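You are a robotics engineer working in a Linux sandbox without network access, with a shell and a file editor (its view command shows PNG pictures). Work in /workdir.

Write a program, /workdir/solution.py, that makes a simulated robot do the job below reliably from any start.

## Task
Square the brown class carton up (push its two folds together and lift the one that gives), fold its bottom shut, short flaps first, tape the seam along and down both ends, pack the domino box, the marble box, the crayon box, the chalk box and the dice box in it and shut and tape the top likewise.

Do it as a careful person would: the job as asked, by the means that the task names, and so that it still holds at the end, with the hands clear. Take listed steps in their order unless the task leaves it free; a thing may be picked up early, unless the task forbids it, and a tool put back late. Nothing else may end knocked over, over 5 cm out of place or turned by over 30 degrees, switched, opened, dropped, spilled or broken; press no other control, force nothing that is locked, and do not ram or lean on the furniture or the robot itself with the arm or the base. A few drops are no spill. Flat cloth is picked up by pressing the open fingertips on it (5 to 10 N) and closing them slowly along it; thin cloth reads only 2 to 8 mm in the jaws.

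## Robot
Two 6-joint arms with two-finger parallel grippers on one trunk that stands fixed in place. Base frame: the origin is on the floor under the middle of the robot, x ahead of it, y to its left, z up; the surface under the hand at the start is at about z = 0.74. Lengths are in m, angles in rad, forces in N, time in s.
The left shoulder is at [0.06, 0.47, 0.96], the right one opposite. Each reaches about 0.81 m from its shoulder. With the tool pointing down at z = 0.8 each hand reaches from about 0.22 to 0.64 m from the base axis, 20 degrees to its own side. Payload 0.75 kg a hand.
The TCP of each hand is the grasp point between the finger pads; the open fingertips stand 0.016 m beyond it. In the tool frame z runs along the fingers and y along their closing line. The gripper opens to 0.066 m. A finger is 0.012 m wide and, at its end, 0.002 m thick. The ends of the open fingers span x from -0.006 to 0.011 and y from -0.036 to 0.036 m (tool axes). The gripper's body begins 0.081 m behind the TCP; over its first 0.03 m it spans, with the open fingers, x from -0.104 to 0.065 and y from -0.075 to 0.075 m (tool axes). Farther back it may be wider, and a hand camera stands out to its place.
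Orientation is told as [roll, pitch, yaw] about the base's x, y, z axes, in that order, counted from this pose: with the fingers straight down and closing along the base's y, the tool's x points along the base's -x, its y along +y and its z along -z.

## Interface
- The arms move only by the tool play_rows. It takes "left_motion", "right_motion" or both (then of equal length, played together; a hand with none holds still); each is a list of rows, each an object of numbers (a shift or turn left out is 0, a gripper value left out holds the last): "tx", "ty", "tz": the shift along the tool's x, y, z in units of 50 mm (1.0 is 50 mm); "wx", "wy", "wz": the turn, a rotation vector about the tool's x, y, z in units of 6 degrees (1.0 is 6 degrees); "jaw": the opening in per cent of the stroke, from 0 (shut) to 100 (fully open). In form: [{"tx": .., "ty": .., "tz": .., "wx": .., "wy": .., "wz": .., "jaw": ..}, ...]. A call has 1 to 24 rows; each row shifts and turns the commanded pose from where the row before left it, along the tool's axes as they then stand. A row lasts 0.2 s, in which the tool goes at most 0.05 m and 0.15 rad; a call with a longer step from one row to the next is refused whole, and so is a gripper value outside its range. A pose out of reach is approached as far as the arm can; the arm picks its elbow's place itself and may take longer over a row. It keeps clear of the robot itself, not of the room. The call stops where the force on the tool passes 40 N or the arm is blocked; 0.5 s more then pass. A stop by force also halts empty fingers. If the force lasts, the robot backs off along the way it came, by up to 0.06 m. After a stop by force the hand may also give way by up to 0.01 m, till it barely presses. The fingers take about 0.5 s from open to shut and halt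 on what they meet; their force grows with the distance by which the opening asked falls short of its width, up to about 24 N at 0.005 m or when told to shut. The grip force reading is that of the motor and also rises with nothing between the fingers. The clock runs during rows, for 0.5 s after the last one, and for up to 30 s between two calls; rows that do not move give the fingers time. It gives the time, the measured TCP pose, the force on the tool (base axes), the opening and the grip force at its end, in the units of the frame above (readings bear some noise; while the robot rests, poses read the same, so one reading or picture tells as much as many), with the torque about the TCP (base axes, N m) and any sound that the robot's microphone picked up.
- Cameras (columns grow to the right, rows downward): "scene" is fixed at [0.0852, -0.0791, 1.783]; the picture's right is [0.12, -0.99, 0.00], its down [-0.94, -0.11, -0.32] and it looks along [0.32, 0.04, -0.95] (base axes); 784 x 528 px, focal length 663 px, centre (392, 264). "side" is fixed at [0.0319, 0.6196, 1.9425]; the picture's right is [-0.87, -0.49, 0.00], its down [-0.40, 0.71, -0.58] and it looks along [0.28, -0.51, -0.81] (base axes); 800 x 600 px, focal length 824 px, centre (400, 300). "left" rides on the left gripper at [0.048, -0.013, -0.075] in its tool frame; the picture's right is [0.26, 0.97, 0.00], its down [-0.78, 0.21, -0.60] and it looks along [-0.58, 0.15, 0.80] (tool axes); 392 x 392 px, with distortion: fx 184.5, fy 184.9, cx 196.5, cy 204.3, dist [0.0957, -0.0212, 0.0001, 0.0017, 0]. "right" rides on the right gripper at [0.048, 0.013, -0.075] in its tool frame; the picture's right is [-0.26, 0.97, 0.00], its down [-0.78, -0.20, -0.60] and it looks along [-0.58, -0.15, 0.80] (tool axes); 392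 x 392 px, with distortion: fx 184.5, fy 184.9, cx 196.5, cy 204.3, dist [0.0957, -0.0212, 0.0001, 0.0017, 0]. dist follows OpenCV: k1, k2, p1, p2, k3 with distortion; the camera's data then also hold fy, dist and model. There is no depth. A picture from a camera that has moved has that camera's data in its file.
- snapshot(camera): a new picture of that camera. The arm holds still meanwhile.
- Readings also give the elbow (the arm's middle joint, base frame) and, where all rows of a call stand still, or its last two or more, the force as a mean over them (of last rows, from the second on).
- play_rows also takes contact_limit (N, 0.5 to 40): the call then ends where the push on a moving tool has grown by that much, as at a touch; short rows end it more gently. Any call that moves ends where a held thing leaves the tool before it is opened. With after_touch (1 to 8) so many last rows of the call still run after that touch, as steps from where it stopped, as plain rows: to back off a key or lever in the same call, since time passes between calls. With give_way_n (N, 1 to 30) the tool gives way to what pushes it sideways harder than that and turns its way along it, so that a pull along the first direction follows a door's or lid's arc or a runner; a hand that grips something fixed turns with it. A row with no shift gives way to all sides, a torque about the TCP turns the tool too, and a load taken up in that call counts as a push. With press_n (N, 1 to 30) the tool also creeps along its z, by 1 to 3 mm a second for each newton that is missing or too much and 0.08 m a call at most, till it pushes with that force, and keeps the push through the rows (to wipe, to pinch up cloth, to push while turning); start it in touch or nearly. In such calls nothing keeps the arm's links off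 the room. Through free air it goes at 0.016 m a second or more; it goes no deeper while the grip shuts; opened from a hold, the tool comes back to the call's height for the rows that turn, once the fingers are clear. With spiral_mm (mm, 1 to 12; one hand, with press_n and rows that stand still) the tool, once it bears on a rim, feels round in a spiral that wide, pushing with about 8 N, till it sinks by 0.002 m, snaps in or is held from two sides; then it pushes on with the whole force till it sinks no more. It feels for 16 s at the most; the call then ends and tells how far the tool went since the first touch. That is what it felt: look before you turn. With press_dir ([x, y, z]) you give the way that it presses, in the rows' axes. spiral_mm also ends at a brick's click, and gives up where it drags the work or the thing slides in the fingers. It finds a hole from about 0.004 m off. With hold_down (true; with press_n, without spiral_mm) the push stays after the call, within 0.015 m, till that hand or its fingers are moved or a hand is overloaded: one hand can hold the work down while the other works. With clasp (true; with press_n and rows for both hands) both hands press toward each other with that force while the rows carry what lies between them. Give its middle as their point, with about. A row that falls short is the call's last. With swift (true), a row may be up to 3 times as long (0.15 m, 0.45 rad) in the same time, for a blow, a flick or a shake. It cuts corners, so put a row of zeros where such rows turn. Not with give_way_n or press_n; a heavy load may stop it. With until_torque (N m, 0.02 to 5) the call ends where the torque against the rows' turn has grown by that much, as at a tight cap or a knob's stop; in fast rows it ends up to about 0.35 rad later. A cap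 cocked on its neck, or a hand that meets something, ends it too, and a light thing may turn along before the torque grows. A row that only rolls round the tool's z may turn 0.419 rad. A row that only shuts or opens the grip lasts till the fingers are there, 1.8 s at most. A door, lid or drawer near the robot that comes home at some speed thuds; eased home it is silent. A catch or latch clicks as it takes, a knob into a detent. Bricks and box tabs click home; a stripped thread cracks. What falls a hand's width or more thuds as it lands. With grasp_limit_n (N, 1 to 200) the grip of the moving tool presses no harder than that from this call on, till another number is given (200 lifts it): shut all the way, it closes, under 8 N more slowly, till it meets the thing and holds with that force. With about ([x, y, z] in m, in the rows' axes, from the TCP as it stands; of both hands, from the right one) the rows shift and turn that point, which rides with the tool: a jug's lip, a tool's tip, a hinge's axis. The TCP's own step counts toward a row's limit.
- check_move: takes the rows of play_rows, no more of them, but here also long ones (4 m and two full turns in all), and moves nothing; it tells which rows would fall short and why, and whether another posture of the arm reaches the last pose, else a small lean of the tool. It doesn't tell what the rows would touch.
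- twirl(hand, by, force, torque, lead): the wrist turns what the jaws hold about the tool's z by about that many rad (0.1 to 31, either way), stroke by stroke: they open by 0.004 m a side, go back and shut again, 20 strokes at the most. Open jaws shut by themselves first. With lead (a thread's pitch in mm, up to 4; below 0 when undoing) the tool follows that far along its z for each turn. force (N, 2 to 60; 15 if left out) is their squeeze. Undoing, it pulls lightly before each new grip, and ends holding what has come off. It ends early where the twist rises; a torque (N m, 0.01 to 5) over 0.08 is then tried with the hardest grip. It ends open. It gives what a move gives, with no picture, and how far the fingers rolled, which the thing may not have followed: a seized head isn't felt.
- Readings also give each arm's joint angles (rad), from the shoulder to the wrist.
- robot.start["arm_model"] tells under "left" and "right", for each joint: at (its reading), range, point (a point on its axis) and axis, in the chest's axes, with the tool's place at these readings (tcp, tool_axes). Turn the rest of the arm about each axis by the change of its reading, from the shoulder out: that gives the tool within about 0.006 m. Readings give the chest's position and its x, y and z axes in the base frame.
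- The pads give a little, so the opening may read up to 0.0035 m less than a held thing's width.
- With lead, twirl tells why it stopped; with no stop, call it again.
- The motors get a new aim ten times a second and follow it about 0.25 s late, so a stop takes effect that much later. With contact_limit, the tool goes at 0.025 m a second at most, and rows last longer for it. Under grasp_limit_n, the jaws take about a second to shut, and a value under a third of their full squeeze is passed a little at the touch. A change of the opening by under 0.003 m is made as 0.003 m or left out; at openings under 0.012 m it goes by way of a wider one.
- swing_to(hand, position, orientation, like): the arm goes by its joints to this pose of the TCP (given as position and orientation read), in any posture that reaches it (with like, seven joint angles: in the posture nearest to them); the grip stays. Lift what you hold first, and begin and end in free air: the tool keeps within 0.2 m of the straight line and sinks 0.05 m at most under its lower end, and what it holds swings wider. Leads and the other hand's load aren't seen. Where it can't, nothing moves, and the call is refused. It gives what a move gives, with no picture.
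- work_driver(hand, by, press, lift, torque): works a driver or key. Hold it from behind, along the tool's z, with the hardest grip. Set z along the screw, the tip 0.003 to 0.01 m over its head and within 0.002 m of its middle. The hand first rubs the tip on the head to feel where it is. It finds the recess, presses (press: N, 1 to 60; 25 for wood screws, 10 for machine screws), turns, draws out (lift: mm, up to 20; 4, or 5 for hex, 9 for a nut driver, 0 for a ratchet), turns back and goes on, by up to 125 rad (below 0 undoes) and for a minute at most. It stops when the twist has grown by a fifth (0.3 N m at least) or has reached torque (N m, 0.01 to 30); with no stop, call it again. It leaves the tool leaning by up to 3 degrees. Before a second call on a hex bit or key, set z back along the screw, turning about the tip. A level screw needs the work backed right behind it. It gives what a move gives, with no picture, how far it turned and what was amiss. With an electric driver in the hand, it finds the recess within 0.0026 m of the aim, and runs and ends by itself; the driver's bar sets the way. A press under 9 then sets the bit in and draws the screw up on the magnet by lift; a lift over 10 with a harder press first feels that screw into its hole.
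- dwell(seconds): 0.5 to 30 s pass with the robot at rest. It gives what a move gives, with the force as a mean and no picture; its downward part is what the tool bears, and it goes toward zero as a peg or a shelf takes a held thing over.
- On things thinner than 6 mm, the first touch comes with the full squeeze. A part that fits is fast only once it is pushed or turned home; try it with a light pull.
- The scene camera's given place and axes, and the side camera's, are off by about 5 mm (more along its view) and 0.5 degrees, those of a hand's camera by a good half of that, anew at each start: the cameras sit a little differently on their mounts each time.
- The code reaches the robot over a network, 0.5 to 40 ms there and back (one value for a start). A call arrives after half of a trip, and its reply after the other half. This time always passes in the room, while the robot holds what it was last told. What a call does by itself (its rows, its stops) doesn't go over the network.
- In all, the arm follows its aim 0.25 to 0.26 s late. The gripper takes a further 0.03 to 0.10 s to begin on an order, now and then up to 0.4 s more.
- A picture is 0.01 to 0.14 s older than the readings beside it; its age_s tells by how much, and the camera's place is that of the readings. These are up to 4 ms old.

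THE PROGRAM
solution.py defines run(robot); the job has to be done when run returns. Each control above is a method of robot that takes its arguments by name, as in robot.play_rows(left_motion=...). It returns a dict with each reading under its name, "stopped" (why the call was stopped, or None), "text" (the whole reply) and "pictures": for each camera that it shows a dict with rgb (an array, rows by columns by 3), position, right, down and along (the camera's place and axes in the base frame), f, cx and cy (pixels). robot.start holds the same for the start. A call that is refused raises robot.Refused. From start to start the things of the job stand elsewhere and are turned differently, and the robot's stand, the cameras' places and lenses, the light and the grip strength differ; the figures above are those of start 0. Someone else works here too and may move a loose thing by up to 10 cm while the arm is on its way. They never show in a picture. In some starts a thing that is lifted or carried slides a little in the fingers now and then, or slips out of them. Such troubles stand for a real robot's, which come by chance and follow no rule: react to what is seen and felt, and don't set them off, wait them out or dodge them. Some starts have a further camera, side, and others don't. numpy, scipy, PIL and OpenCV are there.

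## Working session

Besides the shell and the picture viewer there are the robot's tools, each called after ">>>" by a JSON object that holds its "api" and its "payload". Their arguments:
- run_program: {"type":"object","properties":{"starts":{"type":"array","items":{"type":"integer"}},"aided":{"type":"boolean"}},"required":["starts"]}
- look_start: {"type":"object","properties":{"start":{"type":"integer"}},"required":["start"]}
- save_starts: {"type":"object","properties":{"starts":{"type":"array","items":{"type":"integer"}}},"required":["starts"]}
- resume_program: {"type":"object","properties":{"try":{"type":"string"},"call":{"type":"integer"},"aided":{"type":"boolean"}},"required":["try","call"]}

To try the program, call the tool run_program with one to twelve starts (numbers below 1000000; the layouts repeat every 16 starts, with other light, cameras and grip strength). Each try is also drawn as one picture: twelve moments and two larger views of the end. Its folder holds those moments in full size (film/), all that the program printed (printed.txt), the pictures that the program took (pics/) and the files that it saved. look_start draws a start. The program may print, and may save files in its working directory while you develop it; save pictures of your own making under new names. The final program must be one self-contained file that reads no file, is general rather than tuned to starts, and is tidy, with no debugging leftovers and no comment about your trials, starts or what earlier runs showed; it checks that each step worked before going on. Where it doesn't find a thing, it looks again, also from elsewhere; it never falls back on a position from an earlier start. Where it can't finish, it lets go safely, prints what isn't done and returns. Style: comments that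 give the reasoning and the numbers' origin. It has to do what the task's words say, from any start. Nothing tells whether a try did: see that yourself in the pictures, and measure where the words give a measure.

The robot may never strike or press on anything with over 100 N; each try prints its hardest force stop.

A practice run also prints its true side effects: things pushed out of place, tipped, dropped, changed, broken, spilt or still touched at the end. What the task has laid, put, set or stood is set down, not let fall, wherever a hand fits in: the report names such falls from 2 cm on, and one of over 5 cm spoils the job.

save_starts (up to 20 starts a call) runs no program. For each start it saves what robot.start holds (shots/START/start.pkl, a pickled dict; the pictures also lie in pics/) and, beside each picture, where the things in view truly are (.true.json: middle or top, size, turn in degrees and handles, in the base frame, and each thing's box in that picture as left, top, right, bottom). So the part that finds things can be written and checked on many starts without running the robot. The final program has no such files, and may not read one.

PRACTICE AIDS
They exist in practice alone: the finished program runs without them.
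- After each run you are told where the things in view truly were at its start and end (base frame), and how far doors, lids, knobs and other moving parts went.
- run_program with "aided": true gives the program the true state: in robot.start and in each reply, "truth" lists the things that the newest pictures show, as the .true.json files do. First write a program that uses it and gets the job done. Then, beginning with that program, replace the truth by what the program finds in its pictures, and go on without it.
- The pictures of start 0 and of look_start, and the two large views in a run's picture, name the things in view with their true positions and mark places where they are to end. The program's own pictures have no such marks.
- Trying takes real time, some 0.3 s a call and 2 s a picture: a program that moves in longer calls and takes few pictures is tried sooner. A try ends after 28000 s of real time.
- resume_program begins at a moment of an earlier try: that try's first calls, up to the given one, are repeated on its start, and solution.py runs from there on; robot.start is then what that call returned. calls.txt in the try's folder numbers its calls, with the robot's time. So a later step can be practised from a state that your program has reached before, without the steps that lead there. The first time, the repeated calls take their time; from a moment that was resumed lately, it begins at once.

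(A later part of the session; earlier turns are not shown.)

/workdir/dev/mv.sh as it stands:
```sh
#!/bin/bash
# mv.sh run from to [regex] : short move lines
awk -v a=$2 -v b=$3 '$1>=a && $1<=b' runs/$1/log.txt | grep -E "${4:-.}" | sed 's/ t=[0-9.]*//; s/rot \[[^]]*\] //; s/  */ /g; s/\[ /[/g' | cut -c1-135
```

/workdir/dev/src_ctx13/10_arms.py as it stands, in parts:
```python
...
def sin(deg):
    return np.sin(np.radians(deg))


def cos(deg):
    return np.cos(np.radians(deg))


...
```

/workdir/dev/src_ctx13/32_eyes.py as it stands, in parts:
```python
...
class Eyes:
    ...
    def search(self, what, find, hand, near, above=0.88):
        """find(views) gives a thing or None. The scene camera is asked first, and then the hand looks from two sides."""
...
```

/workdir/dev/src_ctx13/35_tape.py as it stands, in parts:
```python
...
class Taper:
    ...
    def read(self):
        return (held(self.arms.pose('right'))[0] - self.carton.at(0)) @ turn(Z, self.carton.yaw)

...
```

```bash
cd /workdir; sed -n 268,283p src/40_job.py; grep -E "####|SNAG|FAILED|==|push|down|slide" runs/100_start3/log.txt | cut -c1-200 | head -50; dev/mv.sh 100_start3 60 100 "left|!!" | tail -30
```

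```text
        self.carton = goal

    def fetch(self):
        """Have the right hand drag the carton to where the left hand can take hold of it too."""
        for _ in range(3):
            if self.room_to_hold(self.carton) > 0.012:
                return
            places = replace(self.carton, middle=np.array([0.38, -0.16, 0]), yaw=-45).nearby(0.04)
            goal = roomiest(places, self.room_to_hold, 'hold the carton', enough=0.03)
            self.note('fetch', goal, self.room_to_hold(goal))
            self.take_hold(['right'])
            self.haul(goal, ['right'], pieces=3)
            self.arms.settle('right', rounds=2, limit=0.025)
            self.leave(goal, 'right')
        raise Snag('the carton is out of the left hand\'s reach')

0 #### step 0 look round t=0
45 #### step 1 square the carton up t=97
45 slide B(0.435,-0.059 y-119.5 c0) B(0.455,-0.010 y-105.0 c0) -0.017 0.024
60 slide B(0.460,-0.021 y-111.0 c0) B(0.455,-0.010 y-105.0 c0) 0.014 0.024
71 down [0.496 0.113 0.757] [-1.9  2.   4.4] [ 0.345 -0.319  0.761] [-3.  -2.   8.8]
75 push (-1.582 7.200 0.001 0.757) (1.134 -0.800 -0.002 0.767)
76 push (-1.870 7.400 0.001 0.757) (1.334 1.300 -0.002 0.770)
77 push (-1.015 6.600 0.000 0.757) (1.636 1.000 -0.002 0.767)
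78 push (-1.258 6.100 0.001 0.757) (2.139 0.900 -0.002 0.767)
79 push (-0.763 6.000 0.001 0.757) (2.053 1.200 -0.001 0.767)
80 push (-2.041 3.500 0.001 0.757) (4.945 -0.300 -0.006 0.765)
81 push (-3.793 6.900 0.005 0.757) (6.619 1.000 -0.009 0.765)
82 push (-5.285 5.800 0.010 0.757) (9.161 1.600 -0.011 0.765)
83 push (-6.011 4.400 0.013 0.757) (10.754 1.000 -0.016 0.764)
84 push (-9.983 11.100 0.015 0.757) (15.543 1.300 -0.020 0.764)
94 SNAG square the carton up stopped in row 3 (left hand): the arm was blocked (hand on something outside); the commanded pose is now the measured one square:1453
95 == snag t=158 B(0.483,0.019 y-111.7 c2) l miss [0 0 0] F [-2  2  0] w 0.0000 r miss [0 0 0] F [0 0 0] w 0.0661
105 slide B(0.489,0.017 y-111.6 c0) B(0.455,-0.010 y-105.0 c0) -0.006 0.024
120 slide B(0.445,-0.015 y-104.2 c0) B(0.455,-0.010 y-105.0 c0) 0.018 0.024
130 down [0.48  0.12  0.757] [-3.   3.2  6. ] [ 0.365 -0.323  0.761] [-3.4 -1.6  8. ]
134 push (-3.595 10.200 0.001 0.757) (1.166 -1.200 -0.002 0.767)
135 push (-3.872 9.100 0.000 0.757) (1.365 0.600 -0.001 0.771)
136 push (-2.977 8.400 0.001 0.757) (1.365 1.200 -0.001 0.768)
137 push (-3.366 9.800 0.000 0.757) (1.992 1.500 -0.002 0.767)
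138 push (-4.702 9.000 0.000 0.757) (2.020 0.900 -0.001 0.766)
139 push (-3.468 9.400 0.001 0.757) (7.477 5.200 -0.006 0.766)
140 push (-5.142 15.100 0.001 0.757) (11.672 7.000 -0.012 0.766)
141 push (-5.105 11.300 0.003 0.757) (14.098 8.300 -0.018 0.766)
172 #### step 2 stand the carton up t=272
187 SNAG stand the carton up the right arm does not reach [ 0.47 -0.15  1.11] command:231 < leave:1541 < stand_up:1534
188 == snag t=296 C(0.397,-0.192 y-56.2 c67 L0 R0 N0 F-3) r miss [1 2 5] F [-3 -3 -2] w 0.0661
205 SNAG stand the carton up the opened carton is not to be seen search:987 < tube:1038 < see_blank:1413 < square:1419 < stand_up:1494
206 == snag t=333 C(0.483,0.044 y-31.0 c54 Lnan Rnan Nnan Fnan)
218 SNAG stand the carton up the opened carton is not to be seen search:987 < tube:1038 < see_blank:1413 < square:1419 < stand_up:1494
219 == snag t=361 C(0.500,0.083 y-22.0 c54 Lnan Rnan Nnan Fnan)
247 SNAG stand the carton up the right arm does not reach [ 0.44 -0.15  1.1 ] command:231 < leave:1541 < stand_up:1534
248 == snag t=418 C(0.498,-0.111 y-56.9 c67 L-0 R-1 N-7 F0) r miss [2 1 7] F [-4 -2 -2] w 0.0658
254 FAILED Snag('the right arm does not reach [ 0.44 -0.15  1.1 ]') command:231 < follow:237 < follow:2137 < leave:1541 < stand_up:1534 < persist:2088 < run:2247
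94 !! stopped in row 3 (left hand): the arm was blocked (hand on something outside); the commanded pose is now the measured one
94 SNAG square the carton up stopped in row 3 (left hand): the arm was blocked (hand on something outside); the commanded pose is now t
```

```bash
cd /workdir; cat src/32_eyes.py
```

```text
# ---------------------------------------------------------------- seeing
# Hue, its tolerance, and the least and most saturation, once a camera's cast is taken out by the table's colour.
COLOURS = {'table': (147, 45, 0.1, 0.42), 'card': (35, 18, 0.25, 0.75), 'domino': (138, 22, 0.42, 1), 'marble': (48, 9, 0.62, 1),
           'crayon': (0, 14, 0.5, 1), 'chalk': (218, 14, 0.38, 1), 'dice': (266, 18, 0.33, 1)}
TABLE_RGB = np.float32([0.81, 1, 0.895])


def moved(pose, change):
    """A pose after a shift and a turn (a rotation vector), both in its own axes."""
    return pose[0] + pose[1] @ change[:3], pose[1] @ Rotation.from_rotvec(change[3:]).as_matrix()


def compose(pose, local):
    return pose[0] + pose[1] @ local[0], pose[1] @ local[1]


def climb(score, start, steps, halvings=5):
    """Step each value either way for as long as that pays, then halve the steps."""
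    best, most = np.array(start, float), score(start)
    for scale in 0.5 ** np.arange(halvings):
        before = -np.inf
        while most > before:
            before, origin = most, best
            for move in [*np.diag(steps) * scale, *np.diag(steps) * -scale, None]:
                tried = best + (best - origin if move is None else move)      # at last, on along a ridge
                if (found := score(tried)) > most:
                    best, most = tried, found
    return best, most


class View:
    """A picture without its lens's distortion, and the pose of its camera (right, down, along).
    A shape is a list of convex solids, each given by its corners."""

    def __init__(self, picture, pose, gains=None):
        self.pose, self.size = pose, picture['rgb'].shape[1::-1]
        self.lens = np.array([[picture['f'], 0, picture['cx'] - 0.5], [0, picture.get('fy', picture['f']), picture['cy'] - 0.5], [0, 0, 1]])
        rgb = cv2.undistort(np.float32(picture['rgb']) / 255, self.lens, np.float64(picture.get('dist', [0] * 5)))
        self.gains = self.balance(rgb) if gains is None else gains
        self.rgb = cv2.GaussianBlur(rgb, (0, 0), 0.7) * self.gains
        self.hue, self.saturation, self.value = cv2.split(cv2.cvtColor(self.rgb, cv2.COLOR_RGB2HSV))

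    def balance(self, rgb):
        """The gains for red, green and blue that give the table its usual colour."""
        window, mask, _ = self.stencil([cuboid(np.array([0.42, -0.15, TABLE]), 0, (0.4, 0.9, 0))])
        seen = rgb[window][mask > 0]
        table = np.median(seen[(seen[:, 1] > 1.06 * seen[:, 0]) & (seen[:, 1] > 0.9 * seen[:, 2]) & (seen[:, 1] > 0.2)], axis=0)
        return TABLE_RGB * table[1] / table

    def colour(self, *names):
        found = np.zeros(self.hue.shape, bool)
        for hue, within, least, most in map(COLOURS.get, names):
            found |= (np.abs(near_angle(self.hue - hue, 0)) < within) & (self.saturation > least) & (self.saturation <= most)
        return np.float32(found & (self.value > 0.08))

    def white(self):
        return np.float32((self.saturation < 0.2) & (self.value > 0.5)) * (1 - self.colour('table'))

    def pixels(self, points, pose=None):
        position, axes = pose or self.pose
        seen = (points - position) @ axes @ self.lens.T
        return seen[..., :2] / np.maximum(seen[..., 2:], 0.01)

    def point(self, pixel, z):
        ray = self.pose[1] @ np.linalg.solve(self.lens, (*pixel, 1))
        return self.pose[0] + ray * (z - self.pose[0][2]) / ray[2]

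    def stencil(self, shape):
        """The shape's outline, filled in: the part of the picture that holds it, its mask there, and its whole area."""
        solids = [np.clip(self.pixels(solid), -300, 1100) for solid in shape]
        low, high = np.int32(np.vstack(solids).min(axis=0)) - 1, np.int32(np.vstack(solids).max(axis=0)) + 2
        mask = np.zeros((high - low)[::-1], np.uint8)
        for solid in solids:
            cv2.fillConvexPoly(mask, cv2.convexHull(np.int32(16 * (solid - low))), 1, shift=4)
        (left, top), (right, bottom) = np.clip([low, high], 0, self.size)
        return np.s_[top:bottom, left:right], mask[top - low[1]:, left - low[0]:][:bottom - top, :right - left], cv2.countNonZero(mask)

    def mask(self, shape):
        whole, (window, mask, _) = np.zeros(self.hue.shape, np.float32), self.stencil(shape)
        whole[window] = mask
        return whole

    def cover(self, evidence, shape):
        """The sum of the evidence within the shape's outline, and the area of that."""
        window, mask, area = self.stencil(shape)
        return float((evidence[window] * mask).sum()), area

    @cached_property
    def edges(self):
        """Where the brightness changes, from 0 to 1."""
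        shade = np.log(self.value + 0.05)
        return cv2.GaussianBlur(np.hypot(*np.gradient(shade)).clip(0, 0.1) / 0.1, (0, 0), 1.2)

    def trace(self, line):
        """How many pixels of edge there are along a line."""
        pixels = np.float32(np.linspace(*self.pixels(line), 30))[None]
        return cv2.remap(self.edges, pixels, None, cv2.INTER_LINEAR).mean() * np.linalg.norm(pixels[0, 0] - pixels[0, -1])

    def misfit(self, evidence, shape):
        """What speaks against the shape within its outline and for it just outside, as a share of its area."""
        inside = self.mask(shape)
        around = cv2.dilate(inside, np.ones((31, 31))) - inside
        return ((evidence < 0) * inside + (evidence > 0) * around).sum() / max(inside.sum(), 1)

    def taped(self, carton, face, places):
        """Whether tape shows at these places along a face's seam. Its saturation is 0.25 above that of the card beside it."""
        def saturation(sides):
            points = np.array([[carton.at(*face.place(along, side, -ROLLER_RADIUS)) for side in sides] for along in places])
            return np.median(cv2.remap(self.saturation, np.float32(self.pixels(points)), None, cv2.INTER_LINEAR), axis=1)
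        note('taped', saturation(np.linspace(-0.012, 0.012, 7)), saturation((-0.05, -0.04, 0.04, 0.05)))
        return saturation(np.linspace(-0.012, 0.012, 7)) > np.median(saturation((-0.05, -0.04, 0.04, 0.05))) + 0.1

    def blobs(self, colour, z):
        """Where the larger patches of a colour are, if they are at this height."""
        _, _, stats, middles = cv2.connectedComponentsWithStats(np.uint8(cv2.dilate(self.colour(colour), np.ones((3, 3)))))
        return [self.point(middle, z) for middle, area in zip(middles[1:], stats[1:, cv2.CC_STAT_AREA]) if area > 60]

    def rim(self, shape):
        """Pixels at which card borders on the table, of those patches of card that lie mostly in the shape."""
        count, labels = cv2.connectedComponents(cv2.morphologyEx(np.uint8(self.colour('card')), cv2.MORPH_OPEN, np.ones((3, 3))))
        inside = np.bincount(labels.ravel(), self.mask(shape).ravel()) / np.bincount(labels.ravel())
        card = np.uint8((inside > 0.4)[labels] & (labels > 0))
        table = cv2.dilate(cv2.erode(self.colour('table'), np.ones((3, 3))), np.ones((9, 9)))
        return np.argwhere((card - cv2.erode(card, np.ones((3, 3)))) * table)[:, ::-1]

    def beyond(self, pixels, shape, pose):
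        """How far these pixels lie outside the shape's outline, seen from this pose."""
        distances = []
        for solid in shape:
            corners = self.pixels(solid, pose)
            corners = corners[cv2.convexHull(np.float32(corners), returnPoints=False)[:, 0]]
            sides = np.roll(corners, -1, axis=0) - corners
            normals = sides[:, ::-1] * (1, -1) / np.linalg.norm(sides, axis=1)[:, None]
            distances.append(((pixels[:, None] - corners) * normals).sum(axis=2).max(axis=1))
        return np.min(distances, axis=0)


def match(sights, shape, starts, steps, bonus=lambda values: 0):
    """The values for which shape(values) covers most evidence in some (view, evidence), and the share of the
    outline that the best of those views speaks for."""
    def score(values):
        solids = shape(values)
        return sum(view.cover(evidence, solids)[0] for view, evidence in sights) + bonus(values)

    ends = [climb(score, start, steps, 2) for start in sorted(starts, key=score, reverse=True)[:3]]
    if not ends:
        return None, 0.0
    best, _ = climb(score, max(ends, key=lambda end: end[1])[0], np.divide(steps, 2), 4)
    return best, max(np.divide(*view.cover(evidence >= 1, shape(best))) for view, evidence in sights)


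FINGER_CORNERS = np.array([(0.0095, -FINGER, TIP), (0.0095, FINGER, TIP)])      # the ones that a hand's camera sees best


def finger_corners(views, mount):
    """The pixels of the open fingertips' corners. In the mean of several views the card is behind them, and redder."""
    red, found = np.mean([view.rgb[..., 0] for view in views], axis=0), []
    for corner in FINGER_CORNERS:
        pixel, along_end, along_finger = views[0].pixels(corner - [(0, 0, 0), (0.01, 0, 0), (-0.002, -0.1 * corner[1], 0.01)], mount)
        left, top = np.int32(pixel) - 24
        window = np.uint8(255 * red[top:top + 48, left:left + 48])
        dark = np.argwhere(cv2.threshold(window, 0, 1, cv2.THRESH_BINARY_INV | cv2.THRESH_OTSU)[1])[:, ::-1] + (left, top)
        out = unit(unit(pixel - along_end) + unit(pixel - along_finger))
        found.append(dark[np.argsort(dark @ out)[-3:]].mean(axis=0) + 1.5 * out)      # blur rounds the corner off
    return np.array(found)


def calibrate(blank, scene, shots, mounts):
    """Fit the outline of the flat carton in the scene and in each hand's (view, joints). Returns the carton, the scene
    camera's pose, and for each hand the offsets of its joints and the pose of its camera in the tool."""
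    tips = {hand: finger_corners([view for view, _ in shots[hand]], mounts[hand]) for hand in HANDS}
    # What each value is likely to be off by: the carton, the cameras as the task tells it, and 3 degrees a joint.
    camera = np.array([0.005, 0.005, 0.01] + [np.radians(0.5)] * 3)
    spread = np.concatenate([(0.05, 0.05, 10), camera] + [np.full(6, np.radians(3)), 0.6 * camera] * 2)

    def unpack(values):
        shift, lens, *arms = np.split(values * spread, np.arange(3, 33, 6))
        flat = Blank(blank.middle + level(shift), blank.yaw + shift[2])
        return flat, moved(scene.pose, lens), dict(zip(HANDS, arms[::2])), {hand: moved(mounts[hand], arm) for hand, arm in zip(HANDS, arms[1::2])}

    def cameras(values):
        flat, fixed, offsets, riding = unpack(values)
        return flat.shape(), riding, [(scene, fixed)] + [(view, compose(forward(hand, joints + offsets[hand]), riding[hand]))
                                                          for hand in HANDS for view, joints in shots[hand]]

    def misses(values):
        shape, riding, posed = cameras(values)
        return np.concatenate([values] + [view.beyond(rim, shape, pose) / 1.5 for (view, pose), rim in zip(posed, rims)] + [
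            (shots[hand][0][0].pixels(FINGER_CORNERS, riding[hand]) - tips[hand]).ravel() for hand in HANDS])

    values = np.zeros(len(spread))
    for loss in 'soft_l1', 'cauchy':
        shape, _, posed = cameras(values)
        for view, pose in posed:
            view.pose = pose if view is not scene else view.pose
        rims = [rim[::max(1, len(rim) // 40)] for rim in (view.rim(shape) for view, _ in posed)]
        fit = least_squares(misses, values, loss=loss, ftol=1e-4, max_nfev=40)
        values = fit.x
    return *unpack(values), 1.5 * np.median(np.abs(fit.fun[len(values):]))


def viewpoints(hand, target, count, above=0.88):
    """Postures from which the hand's camera sees the target over its fingertips, as unlike each other as can be."""
    sight, eye = frame(np.array([-0.43, -0.15 * MIRROR[hand], 0.8]), X), np.array([0.048, 0.013 * MIRROR[hand], -0.075])
    postures = []
    for tilt, side, roll in itertools.product((10, 25, 40), range(0, 360, 45), range(0, 360, 45)):
        axes = frame(lean(way(side), tilt), way(roll)) @ sight.T
        pose = target - 0.34 * lean(way(side), tilt) - axes @ eye, axes
        hull = hand_points(pose, STROKE)
        if reach(hand, [pose]) > 0.015 and hull[:, 2].min() > above and hull[:, 0].max() < 0.58 and pose[0][0] > 0.25:
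            postures.append(inverse(hand, pose))
    chosen = sorted(postures, key=lambda q: np.abs(q - inverse(hand, PARKED[hand])).max())[:1]
    while len(chosen) < min(count, len(postures)):
        # The nearer a joint is to the shoulder, the more it moves the hand.
        chosen.append(max(postures, key=lambda q: np.linalg.norm((q - chosen) * (2, 2, 2, 1, 1.5, 0.6), axis=1).min()))
    return chosen


SEARCH = np.arange(-0.12, 0.121, 0.04)       # someone may have moved a thing by 10 cm


class Eyes:
    """Finds the things of the job by laying their outlines over the pictures. What is grey, as the arms are, counts
    neither for nor against a thing, so that it may be partly hidden."""

    def __init__(self, arms, things):
        self.arms, self.things = arms, things
        self.fixed, self.mounts, self.gains = None, {}, {}       # the scene camera's pose, the hand cameras', and their balance
        self.latest = None, None

    def view(self, camera='scene'):
        if camera == 'scene' and self.latest[0] is self.arms.reply:
            return self.latest[1]       # nothing has been done since
        picture = self.arms.call('snapshot', camera=camera)['pictures'][camera]
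        pose = np.array(picture['position']), frame(np.array(picture['along']), np.array(picture['right']))
        if camera in HANDS:
            position, axes = self.arms.read_pose(camera)
            mount = self.mounts.setdefault(camera, ((pose[0] - position) @ axes, axes.T @ pose[1]))
            pose = compose(self.arms.pose(camera), mount)
        view = View(picture, self.fixed if self.fixed and camera == 'scene' else pose, self.gains.get(camera))
        self.gains[camera], self.latest = view.gains, (self.arms.reply if camera == 'scene' else None, view)
        return view

    def tour(self, hand, postures):
        """Views from these postures, the nearest first, with the joints as they were."""
        postures, shots = list(postures), []
        while postures:
            postures.sort(key=lambda q: np.abs(q - self.arms.joints(hand)).max())
            self.arms.travel({hand: forward(hand, postures.pop(0))}, {hand: 100})
            shots.append((self.view(hand), self.arms.joints(hand)))
        self.arms.travel({hand: PARKED[hand]})
        return shots

    def search(self, what, find, hand, near, above=0.88):
        """find(views) gives a thing or None. The scene camera is asked first, and then the hand looks from two sides."""
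        views = [self.view()]
        found = find(views)
        if found is None and hand:
            found = find(views + [view for view, _ in self.tour(hand, viewpoints(hand, near, 3, above))])
        if found is None:
            raise Snag(f'{what} is not to be seen')
        return found

    def calibrate(self):
        """The joints' readings are off by up to 7 degrees, which puts the tape gun's roller 3 cm from where it is read.
        The offsets do not change, and eight views of the flat carton from each hand give them to about 0.3 degrees."""
        for _ in range(3):
            blank = self.blank()
            shots = {hand: self.tour(hand, viewpoints(hand, blank.at(WIDTH / 2), 8)) for hand in HANDS}
            if np.linalg.norm(self.blank().footprint() - blank.footprint(), axis=1).max() > 0.008:
                continue        # it has been moved meanwhile
            blank, fixed, offsets, mounts, miss = calibrate(blank, self.view(), shots, self.mounts)
            note('calibrated', blank, miss, *[np.degrees(offsets[hand]) for hand in HANDS], *[mounts[hand][0] * 1000 for hand in HANDS])
            if miss < 1:
                self.fixed, self.mounts, self.latest = fixed, mounts, (None, None)
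                for hand in HANDS:
                    self.arms.offsets[hand] += offsets[hand]
                return
        raise Snag('the cameras and the arms do not agree')

    def blank(self):
        def find(views):
            starts = itertools.product(np.arange(0.28, 0.58, 0.05), np.arange(-0.4, 0.05, 0.05), range(-130, -49, 16))
            values, share = match([(view, view.colour('card') - view.colour('table')) for view in views],
                                  lambda v: Blank(level(v), v[2]).shape(), starts, (0.02, 0.02, 6))
            note('blank', values, share)
            return Blank(level(values), values[2]) if share > 0.8 else None

        return self.search('the flat carton', find, 'right', np.array([0.42, -0.25, TABLE]))

    def card(self, view):
        """The evidence for the carton. The board and the reel are brown too, and count for nothing, as do the boxes."""
        brown = [solid for name in ('board', 'reel') if name in self.things for solid in self.things[name].shape()]
        card, boxes = view.colour('card'), cv2.dilate(cv2.erode(view.colour(*BOXES), np.ones((2, 2))), np.ones((21, 21)))
        other = 0.5 * (1 - card) * (1 - boxes) * (view.value > 0.42)
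        return card * (1 - view.mask(brown) if brown else 1) - np.maximum(view.colour('table'), other)

    def fits(self, views, thing, share):
        misfit = min(view.misfit(self.card(view), thing.shape()) for view in views)
        note('fit', thing, share, misfit)
        return thing if share > 0.45 and misfit < 0.1 else None

    def tube_in(self, views, guess):
        def tube(values):
            return Blank(level(values), values[2], max(values[3], 1))

        starts = [(*guess.middle[:2] + (x, y), guess.yaw + yaw, corner) for x in SEARCH for y in SEARCH for yaw in (-20, 0, 20) for corner in (5, 45)]
        values, share = match([(view, self.card(view)) for view in views], lambda v: tube(v).shape(), starts, (0.015, 0.015, 6, 8))
        return self.fits(views, tube(values), share)

    def tube(self, guess):
        return self.search('the opened carton', lambda views: self.tube_in(views, guess), 'right', guess.at(0.05), 0.96)

    def carton_in(self, views, guess):
        """First the walls are placed, then each flap is tried at all angles. Its free edge shows even in front of card."""
        def carton(values):
            return Carton(level(values), values[2], guess.rim, values[3], dict(zip(guess.flaps, values[4:])))

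        def bonus(values):
            """In pixels; a flap that is 20 degrees from where it is expected costs about two rows of them."""
            tried = carton(values)
            return sum(4 * view.trace(tried.edge(wall, FLAP)) for view in views for wall in tried.flaps) - 12 * np.abs(values[4:] - flaps).sum()

        sights, flaps = [(view, self.card(view)) for view in views], np.array(list(guess.flaps.values()), float)
        starts = [(*guess.middle[:2] + (x, y), guess.yaw + yaw, guess.corner) for x in SEARCH for y in SEARCH for yaw in range(-75, 76, 25)]
        values, _ = match(sights, lambda v: carton([*v, *flaps]).shape(), starts, (0.015, 0.015, 6, 8))
        values, picks, folded = np.append(values, flaps), np.eye(8)[4:], guess.flaps['far'] > 20
        # Folded flaps lie within the outline, where they are hard to see. They are known by touch instead.
        for _ in range(0 if folded else 2):
            starts = [values + pick * (angle - values @ pick) for pick in picks for angle in range(-40, 111, 10)]
            values, share = match(sights, lambda v: carton(v).shape(), [values] + starts, (0.004, 0.004, 2, 3, 6, 6, 6, 6), bonus)
        if folded or guess.rim == RIM_ON_BOTTOM:
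            # Long flaps that are down, above or below, keep the corners square, and with less left open the fit is closer.
            rest = [90, *values[4:]]
            place, share = match(sights, lambda v: carton([*v, *rest]).shape(), [values[:3]], (0.004, 0.004, 2))
            values = [*place, *rest]
        return self.fits(views, carton(values), share)

    def carton(self, guess):
        hand = 'right' if self.arms.aim['right'] is PARKED['right'] else None
        return self.search('the carton', lambda views: self.carton_in(views, guess), hand, guess.at(0), guess.rim + FLAP + 0.04)

    @staticmethod
    def gun_in(views, near=None):
        """Its handle and hub are blue as the chalk box is, but it is on the right."""
        height = TABLE + GUN_THICK / 2

        def gun(values):
            return Gun(level(values) + Z * height, values[2])

        spots = [spot for view in views for spot in view.blobs('chalk', height) if 0.15 < spot[0] < 0.8 and -0.95 < spot[1] < -0.3]
        starts = [(*(spot - back * way(yaw))[:2], yaw) for spot in spots for yaw in range(-75, 76, 15) for back in (0, 0.13)]
        values, share = match([(view, view.colour('chalk') - view.colour('table', 'card')) for view in views],
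                              lambda v: gun(v).shape(), starts + ([(*near.handle[:2], near.yaw)] if near else []), (0.01, 0.01, 6))
        note('gun', values, share)
        return gun(values) if share > 0.7 else None

    def gun(self):
        return self.search('the tape gun', self.gun_in, 'right', np.array([0.45, -0.56, TABLE]))

    @staticmethod
    def box_in(views, name, floor, where, near=None):
        """The box whose foot is at the height floor(place), at a place that where(place) allows. Its label is white."""
        size = BOXES[name]

        def box(values):
            return Block(level(values) + Z * (floor(level(values)) + size[2]), values[2], *size)

        spots = [spot for view in views for spot in view.blobs(name, near.top[2] if near else TABLE + size[2]) if where(spot)]
        starts = [(*spot[:2], yaw) for spot in spots for yaw in range(0, 180, 20)] + ([(*near.top[:2], near.yaw)] if near else [])
        sights = [(view, view.colour(name) + 0.4 * view.white() - 0.6 * view.colour('card', 'table')) for view in views]
        values, share = match(sights, lambda v: box(v).shape(), starts, (0.008, 0.008, 8))
        note('box', name, values, share)
        return box(values) if share > 0.1 else None

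    @staticmethod
    def board_in(views, boxes, blank):
        """The board is brown as the carton is, and the boxes stand on it."""
        def board(values):
            return Block(level(values) + Z * (TABLE + BOARD[2]), values[2], *BOARD)

        sights = [(view, (view.colour('card') + view.mask([box.shape()[0] for box in boxes])).clip(0, 1) * (1 - view.mask(blank.shape()))
                   - view.colour('table')) for view in views]
        middle = np.mean([box.top for box in boxes], axis=0)
        values, share = match(sights, lambda v: board(v).shape(), [(*middle[:2], yaw) for yaw in range(0, 180, 15)], (0.015, 0.015, 6))
        note('board', values, share)
        return board(values) if share > 0.6 else None

    def goods(self, blank):
        def find(views):
            found = {name: self.box_in(views, name, lambda place: TABLE + BOARD[2], lambda place: 0.2 < place[0] < 0.8 and -0.2 < place[1] < 0.7)
                     for name in BOXES}
            found['board'] = all(found.values()) and self.board_in(views, list(found.values()), blank)
            return found if all(found.values()) else None

        return self.search('one of the boxes', find, 'left', np.array([0.48, 0.2, TABLE]))
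```

```bash
cd /workdir; grep -E "^(8[3-9]|9[0-4]) +~" runs/100_start3/log.txt | sed 's/ t=[0-9.]*//; s/  */ /g; s/\[ /[/g' | cut -c1-150; echo; grep -E "####|SNAG|==|stand|fit|truth" runs/100_start5/log.txt | sed -n 1,30p | cut -c1-190; ls runs/100_start5/shots | head -60 | tr '\n' ' '
```

```text
83 ~ l at [0.504 0.124 0.757] miss [-8 -10 -6] rot [0 0 -1] bias [-11 -17 13] F [0 6 4] w 0.0000 q [0.5 1. 1.1 0.4 1.1 0. ]
83 ~ r at [0.364 -0.274 0.764] miss [5 15 2] rot [0 -1 0] bias [-2 -2 0] F [-5 -10 1] w 0.0661 q [0.5 0.4 2.2 0.5 0.4 -1.1]
84 ~ l at [0.505 0.126 0.757] miss [-10 -12 -6] rot [0 0 -1] bias [-16 -23 13] F [-1 11 11] w 0.0000 q [0.5 1. 1.1 0.4 1.1 0. ]
84 ~ r at [0.366 -0.272 0.764] miss [5 20 3] rot [1 0 0] bias [-2 -2 1] F [-7 -14 1] w 0.0661 q [0.5 0.4 2.2 0.4 0.4 -1.1]
85 ~ r at [0.364 -0.271 0.765] miss [9 19 12] rot [1 -2 1] bias [-2 -2 1] F [-4 -12 -3] w 0.0661 q [0.5 0.4 2.2 0.4 0.4 -1.1]
86 ~ r at [0.367 -0.27 0.787] miss [7 19 3] rot [1 -1 0] bias [-1 -1 10] F [-3 -12 -2] w 0.0661 q [0.5 0.3 2.2 0.4 0.5 -1. ]
87 ~ r at [0.369 -0.269 0.803] miss [6 21 1] rot [0 0 0] bias [-1 -1 14] F [-5 -16 0] w 0.0661 q [0.5 0.3 2.2 0.4 0.5 -1. ]
88 ~ r at [0.371 -0.268 0.819] miss [5 23 -3] rot [0 0 0] bias [-2 1 17] F [-5 -16 0] w 0.0661 q [0.5 0.2 2.2 0.3 0.6 -1. ]
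89 ~ r at [0.372 -0.265 0.836] miss [5 23 -6] rot [1 0 0] bias [-4 2 20] F [-5 -17 1] w 0.0661 q [0.5 0.2 2.1 0.3 0.6 -0.9]
90 ~ r at [0.374 -0.262 0.854] miss [5 22 -9] rot [0 1 0] bias [-5 4 23] F [-6 -17 1] w 0.0661 q [0.5 0.2 2.1 0.3 0.7 -0.9]
91 ~ r at [0.374 -0.248 0.872] miss [5 12 -14] rot [-1 0 1] bias [-7 6 24] F [-2 -11 0] w 0.0661 q [0.5 0.1 2.1 0.3 0.7 -0.8]
91 ~ l at [0.51 0.138 0.758] miss [-9 -22 7] rot [-2 0 -1] bias [-16 -23 13] F [-1 13 -3] w 0.0000 q [0.5 1. 1.1 0.4 1.1 0. ]
92 ~ r at [0.379 -0.247 0.881] miss [4 19 -11] rot [0 0 1] bias [-7 5 22] F [-5 -16 2] w 0.0661 q [0.5 0.1 2. 0.2 0.8 -0.8]
92 ~ l at [0.515 0.138 0.763] miss [-16 -29 10] rot [-2 0 -2] bias [-21 -36 17] F [3 17 -6] w 0.0000 q [0.5 1. 1.1 0.4 1.1 0. ]
93 ~ r at [0.385 -0.245 0.894] miss [1 25 -12] rot [1 0 1] bias [-8 7 24] F [-6 -19 4] w 0.0661 q [0.5 0.1 2. 0.2 0.8 -0.8]
93 ~ l at [0.518 0.137 0.767] miss [-21 -33 14] rot [-2 0 -2] bias [-25 -45 19] F [6 19 -6] w 0.0000 q [0.5 1. 1. 0.4 1.1 0. ]
94 ~ r at [0.387 -0.239 0.905] miss [2 26 -9] rot [1 1 0] bias [0 0 0] F [0 0 0] w 0.0661 q [0.5 0.1 2. 0.2 0.8 -0.8]
94 ~ l at [0.519 0.139 0.77 ] miss [-23 -38 19] rot [-2 0 -1] bias [0 0 0] F [-2 2 0] w 0.0000 q [0.5 1. 1. 0.4 1.1 0. ]

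0 #### step 0 look round t=0
42 #### step 1 square the carton up t=96
56 fit B(0.434,-0.189 y-74.4 c1) 0.988 0.019
112 fit B(0.422,-0.179 y-73.5 c54) 0.986 0.009
112 #### step 2 stand the carton up t=204
112 fit B(0.422,-0.179 y-73.5 c54) 0.984 0.009
112 stand (0 38 C(0.400,-0.200 y-55.0 c65 L0 R0 N0 F0)) 0.022
119 SNAG stand the carton up the right hand has no flap in its fingers pinch:1353 < stand_up:1529
120 == snag t=215 B(0.433,-0.171 y-74.3 c52) r miss [-2  0 -2] F [-1 -2  1] w 0.0093
126 fit B(0.358,-0.238 y-74.2 c51) 0.985 0.006
126       truth B(0.358,-0.231 y-74.3 c49) err [-0. -6.] 0.0
126 stand (-15 38 C(0.390,-0.190 y-55.0 c62 L0 R0 N0 F0)) 0.017
139 SNAG stand the carton up the right arm does not reach [ 0.42 -0.14  1.12] command:231 < leave:1541 < stand_up:1534
140 == snag t=259 C(0.394,-0.177 y-55.7 c59 L0 R-0 N1 F-1) r miss [-3 -2 15] F [ 0  0 -1] w 0.0658
146 fit B(0.369,-0.165 y-68.2 c1) 0.472 0.400
157 fit B(0.417,-0.129 y-63.2 c77) 0.446 0.081
157 SNAG stand the carton up the opened carton is not to be seen search:987 < tube:1038 < see_blank:1413 < square:1419 < stand_up:1494
158 == snag t=299 C(0.395,-0.182 y-55.0 c51 Lnan Rnan Nnan Fnan)
160 fit B(0.373,-0.164 y-67.8 c1) 0.451 0.416
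171 fit B(0.418,-0.104 y-54.2 c75) 0.405 0.053
171 SNAG stand the carton up the opened carton is not to be seen search:987 < tube:1038 < see_blank:1413 < square:1419 < stand_up:1494
172 == snag t=332 C(0.395,-0.181 y-55.0 c51 Lnan Rnan Nnan Fnan)
173 FAILED Snag('the opened carton is not to be seen') search:987 < tube:1038 < see_blank:1413 < square:1419 < stand_up:1494 < persist:2088 < run:2247
0002.pkl 0002_scene.jpg 0005.pkl 0005_left.jpg 0008.pkl 0008_left.jpg 0012.pkl 0012_right.jpg 0014.pkl 0014_right.jpg 0016.pkl 0016_right.jpg 0018.pkl 0018_right.jpg 0020.pkl 0020_right.jpg 0022.pkl 0022_right.jpg 0025.pkl 0025_right.jpg 0027.pkl 0027_right.jpg 0030.pkl 0030_scene.jpg 0031.pkl 0031_scene.jpg 0033.pkl 0033_left.jpg 0036.pkl 0036_left.jpg 0039.pkl 0039_left.jpg 0042.pkl 0042_scene.jpg 0056.pkl 0056_scene.jpg 0112.pkl 0112_scene.jpg 0120.pkl 0120_scene.jpg 0126.pkl 0126_scene.jpg 0140.pkl 0140_scene.jpg 0146.pkl 0146_scene.jpg 0148.pkl 0148_right.jpg 0151.pkl 0151_right.jpg 0155.pkl 0155_right.jpg 0158.pkl 0158_scene.jpg 0160.pkl 0160_scene.jpg 0162.pkl 0162_right.jpg 0165.pkl 0165_right.jpg 
```

```bash
cd /workdir; for s in 1 2 3 4 5 6 7 8 9 10; do echo "s$s: $(awk '/#### step 1 /{f=1} /#### step 2 /{f=0} f' runs/100_start$s/log.txt | grep -E "fit|truth" | tail -2 | cut -c1-70 | tr '\n' ' ')"; done; ls runs/100_start5 runs/100_start5/film | head -40
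```

```text
s1: 65 fit B(0.444,-0.129 y-91.0 c1) 0.988 0.020 120 fit B(0.447,-0.096 y-87.5 c48) 0.985 0.010 
s2: 92 fit B(0.418,-0.136 y-88.1 c54) 0.980 0.014 
s3: 120 fit B(0.448,-0.016 y-105.0 c4) 0.981 0.017 172 fit B(0.454,0.019 y-102.2 c54) 0.985 0.008 
s4: 95 fit B(0.419,-0.085 y-93.5 c4) 0.976 0.015 148 fit B(0.421,-0.058 y-95.1 c46) 0.981 0.007 
s5: 56 fit B(0.434,-0.189 y-74.4 c1) 0.988 0.019 112 fit B(0.422,-0.179 y-73.5 c54) 0.986 0.009 
s6: 101 fit B(0.423,-0.067 y-95.6 c45) 0.984 0.007 
s7: 100 fit B(0.455,-0.017 y-97.8 c6) 0.975 0.016 152 fit B(0.471,0.006 y-93.2 c44) 0.987 0.012 
s8: 59 fit B(0.444,-0.095 y-94.5 c5) 0.974 0.016 113 fit B(0.442,-0.058 y-91.0 c44) 0.982 0.011 
s9: 123 fit B(0.415,-0.102 y-86.0 c1) 0.988 0.018 177 fit B(0.403,-0.070 y-83.1 c48) 0.965 0.008 
s10: 101 fit B(0.418,-0.165 y-69.2 c50) 0.991 0.013 101       truth B(0.423,-0.164 y-68.8 c48) err [-5. -1.] -0.4 
runs/100_start5:
calls.txt
film
film.png
log.txt
pics
printed.txt
raw.pkl
shots
solution.py
state

runs/100_start5/film:
00_0s.png
01_25s.png
02_52s.png
03_69s.png
04_92s.png
05_117s.png
06_146s.png
07_203s.png
08_224s.png
09_259s.png
10_300s.png
11_333s.png
```

```bash
cd /workdir; grep -E "^(11[3-9]|12[0-9]|13[0-9]) +~" runs/100_start5/log.txt | sed 's/ t=[0-9.]*//; s/  */ /g; s/\[ /[/g' | cut -c1-150; cat dev/mont.py | head -20; python3 - <<'E'
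import cv2,numpy as np
a=[cv2.imread(f'runs/100_start5/shots/{n}_scene.jpg')[60:460,200:700] for n in ('0112','0120','0126')]
b=[cv2.imread(f'runs/100_start3/shots/{n}_scene.jpg')[20:420,60:560] for n in ('0060','0095','0172')]
cv2.imwrite('v/m.png',np.vstack([np.hstack(a),np.hstack(b)]))
E
```

```text
113 ~ r at [0.288 -0.272 1.012] miss [-3 -1 -2] rot [0 0 1] bias [0 0 0] F [0 1 1] w 0.0661 q [1.1 -0.5 2.5 -1. 0.8 -0.1]
114 ~ r at [0.287 -0.271 0.922] miss [-2 -2 -2] rot [-1 0 0] bias [0 0 0] F [0 1 2] w 0.0661 q [1.1 -0.3 2.7 -1.5 0.6 0.6]
115 ~ r at [0.286 -0.272 0.919] miss [-1 -1 0] rot [0 0 0] bias [-2 -2 -2] F [0 1 -1] w 0.0661 q [1.1 -0.3 2.7 -1.5 0.6 0.6]
116 ~ r at [0.328 -0.263 0.88 ] miss [2 3 3] rot [1 0 0] bias [-2 -2 -2] F [-2 0 2] w 0.0661 q [0.9 -0. 2.6 -2. 0.6 0.9]
117 ~ r at [0.339 -0.259 0.916] miss [4 3 8] rot [1 0 0] bias [-2 -2 -2] F [0 0 -2] w 0.0661 q [0.9 -0.2 2.6 -1.7 0.5 0.5]
118 ~ r at [0.341 -0.256 0.922] miss [1 0 3] rot [0 0 0] bias [1 1 5] F [0 1 -2] w 0.0661 q [0.9 -0.2 2.6 -1.7 0.5 0.5]
119 ~ r at [0.345 -0.256 0.927] miss [-2 0 -2] rot [0 0 0] bias [1 1 5] F [-1 -2 1] w 0.0093 q [0.9 -0.2 2.5 -1.7 0.5 0.5]
121 ~ r at [0.346 -0.256 0.929] miss [-2 0 -2] rot [0 1 0] bias [0 0 0] F [-1 -3 3] w 0.0081 q [0.9 -0.2 2.5 -1.7 0.5 0.5]
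122 ~ r at [0.344 -0.254 0.926] miss [0 -2 0] rot [0 0 0] bias [0 0 0] F [0 0 -1] w 0.0212 q [0.9 -0.2 2.5 -1.7 0.5 0.6]
123 ~ r at [0.322 -0.261 0.97 ] miss [0 0 4] rot [1 0 0] bias [0 0 0] F [0 0 -2] w 0.0212 q [1. -0.4 2.5 -1.3 0.6 0.1]
124 ~ r at [0.321 -0.259 1.043] miss [1 -2 7] rot [1 0 0] bias [0 0 0] F [0 0 -2] w 0.0212 q [1. -0.5 2.4 -0.9 0.7 -0.3]
125 ~ l at [0.22 0.551 1.119] miss [0 -1 1] rot [0 1 0] bias [0 0 0] F [0 1 0] w 0.0658 q [-0.5 -0.6 1.9 0. 1.8 -0.5]
125 ~ r at [0.218 -0.618 1.114] miss [2 -2 6] rot [-1 0 0] bias [0 0 0] F [-1 0 -1] w 0.0661 q [-0.8 -0.4 1.8 0. 1.8 -0.8]
127 ~ r at [0.218 -0.317 1.004] miss [-1 -1 -1] rot [0 0 1] bias [0 0 0] F [-1 1 1] w 0.0661 q [1.6 -0.6 2.6 -1. 1.4 0.2]
128 ~ r at [0.218 -0.315 0.915] miss [-1 -3 -2] rot [-1 0 0] bias [0 0 0] F [0 0 1] w 0.0661 q [1.6 -0.3 2.7 -1.1 1.1 0.6]
129 ~ r at [0.218 -0.316 0.913] miss [-1 -2 0] rot [0 0 0] bias [-1 -2 -1] F [-1 0 2] w 0.0661 q [1.6 -0.3 2.7 -1.1 1.1 0.6]
130 ~ r at [0.266 -0.32 0.877] miss [-1 0 1] rot [0 0 0] bias [-1 -2 -1] F [0 0 2] w 0.0661 q [1.3 -0.1 2.8 -1.4 0.9 0.8]
131 ~ r at [0.276 -0.32 0.914] miss [1 3 5] rot [1 0 -1] bias [-1 -2 -1] F [0 -1 -3] w 0.0661 q [1.2 -0.3 2.7 -1.3 0.9 0.5]
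132 ~ r at [0.278 -0.318 0.918] miss [0 1 0] rot [0 0 0] bias [0 0 3] F [0 0 -2] w 0.0661 q [1.2 -0.3 2.7 -1.3 0.9 0.5]
133 ~ r at [0.279 -0.318 0.92 ] miss [-1 1 -1] rot [-1 0 1] bias [0 0 3] F [0 0 0] w 0.0038 q [1.2 -0.3 2.7 -1.3 0.9 0.5]
134 ~ r at [0.445 -0.131 1.016] miss [0 -3 -1] rot [0 0 0] bias [0 0 3] F [-3 -3 -2] w 0.0026 q [0.8 0.6 0.8 -0.3 1.7 -1.4]
135 ~ r at [0.446 -0.133 1.016] miss [-1 -1 -1] rot [0 0 0] bias [0 -3 1] F [-3 -3 -1] w 0.0026 q [0.8 0.6 0.8 -0.3 1.8 -1.4]
136 ~ r at [0.446 -0.134 1.006] miss [-1 -1 -16] rot [-1 1 0] bias [0 -3 1] F [1 2 18] w 0.0026 q [0.8 0.6 0.9 -0.3 1.7 -1.4]
137 ~ r at [0.446 -0.133 1.006] miss [0 -1 0] rot [0 0 0] bias [0 0 0] F [0 0 5] w 0.0026 q [0.8 0.6 0.9 -0.3 1.7 -1.4]
138 ~ r at [0.445 -0.133 1.006] miss [1 -1 0] rot [0 0 0] bias [0 0 0] F [-1 -2 0] w 0.0658 q [0.8 0.6 0.9 -0.3 1.7 -1.4]
139 ~ r at [0.431 -0.142 1.065] miss [-3 -2 15] rot [1 -1 0] bias [0 0 0] F [0 0 -1] w 0.0658 q [0.8 0.6 0.7 -0.3 1.9 -1.4]
139 ~ r at [0.431 -0.142 1.065] miss [-9 5 52] rot [1 -1 0] bias [0 0 0] F [0 0 -1] w 0.0658 q [0.8 0.6 0.7 -0.3 1.9 -1.4]
import sys,cv2,numpy as np
def mont(ims,cols,out,w=None):
    ims=[cv2.imread(i) if isinstance(i,str) else i for i in ims]; h0,w0=ims[0].shape[:2]; w=w or w0; h=int(h0*w/w0)
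    ims=[cv2.resize(i,(w,h),interpolation=cv2.INTER_AREA) for i in ims]
    while len(ims)%cols: ims.append(np.zeros_like(ims[0]))
    cv2.imwrite(out,np.vstack([np.hstack(ims[i:i+cols]) for i in range(0,len(ims),cols)]))
if __name__=='__main__': mont(sys.argv[3:],int(sys.argv[1]),'/workdir/v/m.png',int(sys.argv[2]))
```

View /workdir/v/m.png

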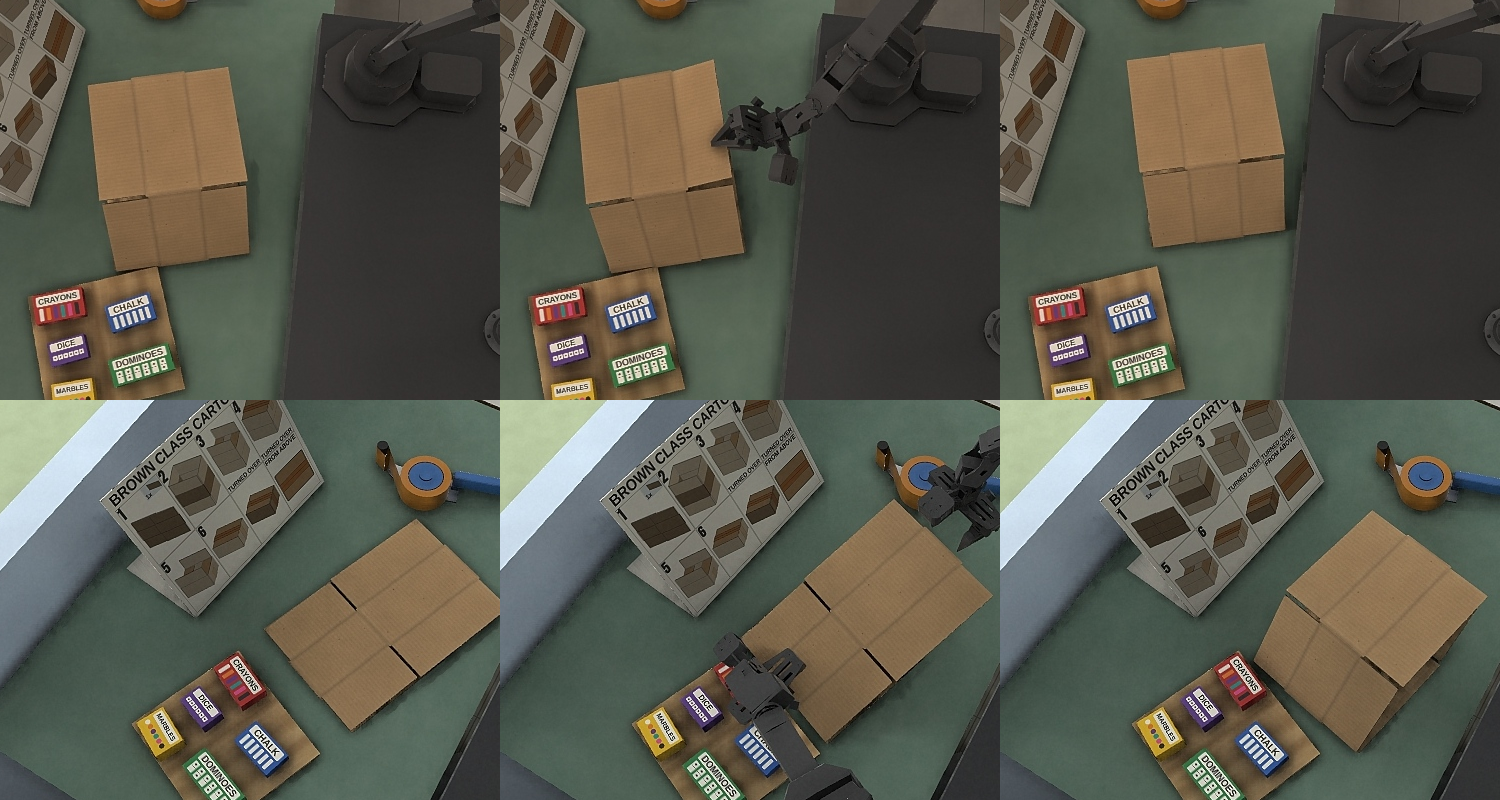

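```bash
cd /workdir; cat > dev/sq.py <<'E'
import re,sys,glob,numpy as np
for d in sorted(glob.glob('runs/%s_*'%sys.argv[1])):
    L=open(d+'/log.txt').read().split('#### step 2')[0].split('\n'); i=0; yaw=None
    blocks=[]
    for k,l in enumerate(L):
        if ' push ' in l and not any(' push ' in x for x in L[k+1:k+9]): blocks.append(k)
    for k in blocks:
        y=[float(re.search(r'y(-?[\d.]+)',x).group(1)) for x in L[:k] if re.search(r' (fit|calibrated|slide) B',x)][-1]; u=np.array([np.cos(np.radians(y)),np.sin(np.radians(y)),0])
        out=[];p0=None;lo=[]
        prev=[x for x in L[:k] if '~ r' in x][-1]; num=lambda s:np.array(s.split(),float)
        p0=num(re.search(r'at \[([^\]]*)',prev).group(1)); l0=num(re.search(r'at \[([^\]]*)',[x for x in L[:k] if '~ l' in x][-1]).group(1))
        for x in L[k+1:k+45]:
            if '~ r' in x and len(out)<12:
                p=num(re.search(r'at \[([^\]]*)',x).group(1));F=num(re.search(r'F \[([^\]]*)',x).group(1))
                out.append('%d/%d:%d'%((p0-p)@u*1000,(p-p0)[2]*1000,F@u))
            if '~ l' in x and len(lo)<5: lo.append('%d'%((l0-num(re.search(r'at \[([^\]]*)',x).group(1)))@u*1000))
            if 'SNAG' in x: break
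        print(d[5:],' '.join(out),'| L',' '.join(lo))
E
python3 dev/sq.py 100
```

```text
100_start1 1/2:11 4/22:12 8/38:11 14/54:11 20/71:7 27/84:5 33/98:5 39/109:6 47/123:5 59/135:5 73/145:5 81/151:7 | L 0 -6 -13 -17 -22
100_start10 0/11:14 2/25:13 5/39:12 10/53:11 16/70:9 25/85:6 32/97:5 34/111:7 43/125:7 55/138:6 70/147:6 80/151:6 | L 0 -12 -19 -24 -25
100_start2 0/9:14 3/25:12 7/41:11 12/55:13 17/70:8 23/84:5 32/99:3 36/111:5 45/125:7 56/137:7 71/148:6 82/154:8 | L 0 -6 -12 -17 -22
100_start3 0/1:12 2/23:12 3/39:16 5/54:16 8/71:17 12/89:18 25/107:10 27/117:16 32/130:19 38/141:0 | L 12 14 14 17
100_start3 0/1:9 1/21:12 5/40:10 10/56:10 16/72:8 24/86:6 34/98:6 40/109:6 50/123:8 61/135:8 74/149:8 80/155:12 | L 2 0 -2 -7 -20
100_start4 0/2:15 2/23:13 6/39:14 11/55:12 18/71:10 25/86:7 32/99:4 39/111:5 47/124:6 59/137:6 71/148:7 79/155:8 | L 0 -5 -11 -16 -21
100_start5 0/9:12 2/24:11 5/39:10 11/57:10 15/68:10 24/86:6 30/100:4 35/115:7 41/126:7 55/139:6 71/150:5 79/153:6 | L -4 -13 -19 -24 -27
100_start6 0/2:12 1/21:12 4/39:13 10/55:13 17/70:9 25/85:6 32/100:5 38/112:6 45/126:7 58/139:5 72/148:4 79/153:6 | L -4 -10 -16 -21 -26
100_start7 21/2:0 | L 
100_start7 1/1:11 1/21:11 6/41:9 10/54:11 17/72:9 26/87:5 31/99:1 39/111:4 48/125:6 59/136:6 74/149:4 78/155:7 | L 2 -5 -10 -14 -23
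100_start8 0/0:13 1/21:12 5/40:12 11/54:12 17/70:10 24/84:6 32/98:2 38/111:6 45/125:6 56/138:7 72/149:5 81/155:5 | L 1 -5 -11 -17 -24
100_start9 1/4:14 3/23:12 7/39:12 12/55:12 18/70:9 25/85:6 32/99:4 36/111:7 43/125:6 57/138:5 71/147:5 81/153:5 | L -3 -9 -15 -21 -25
```

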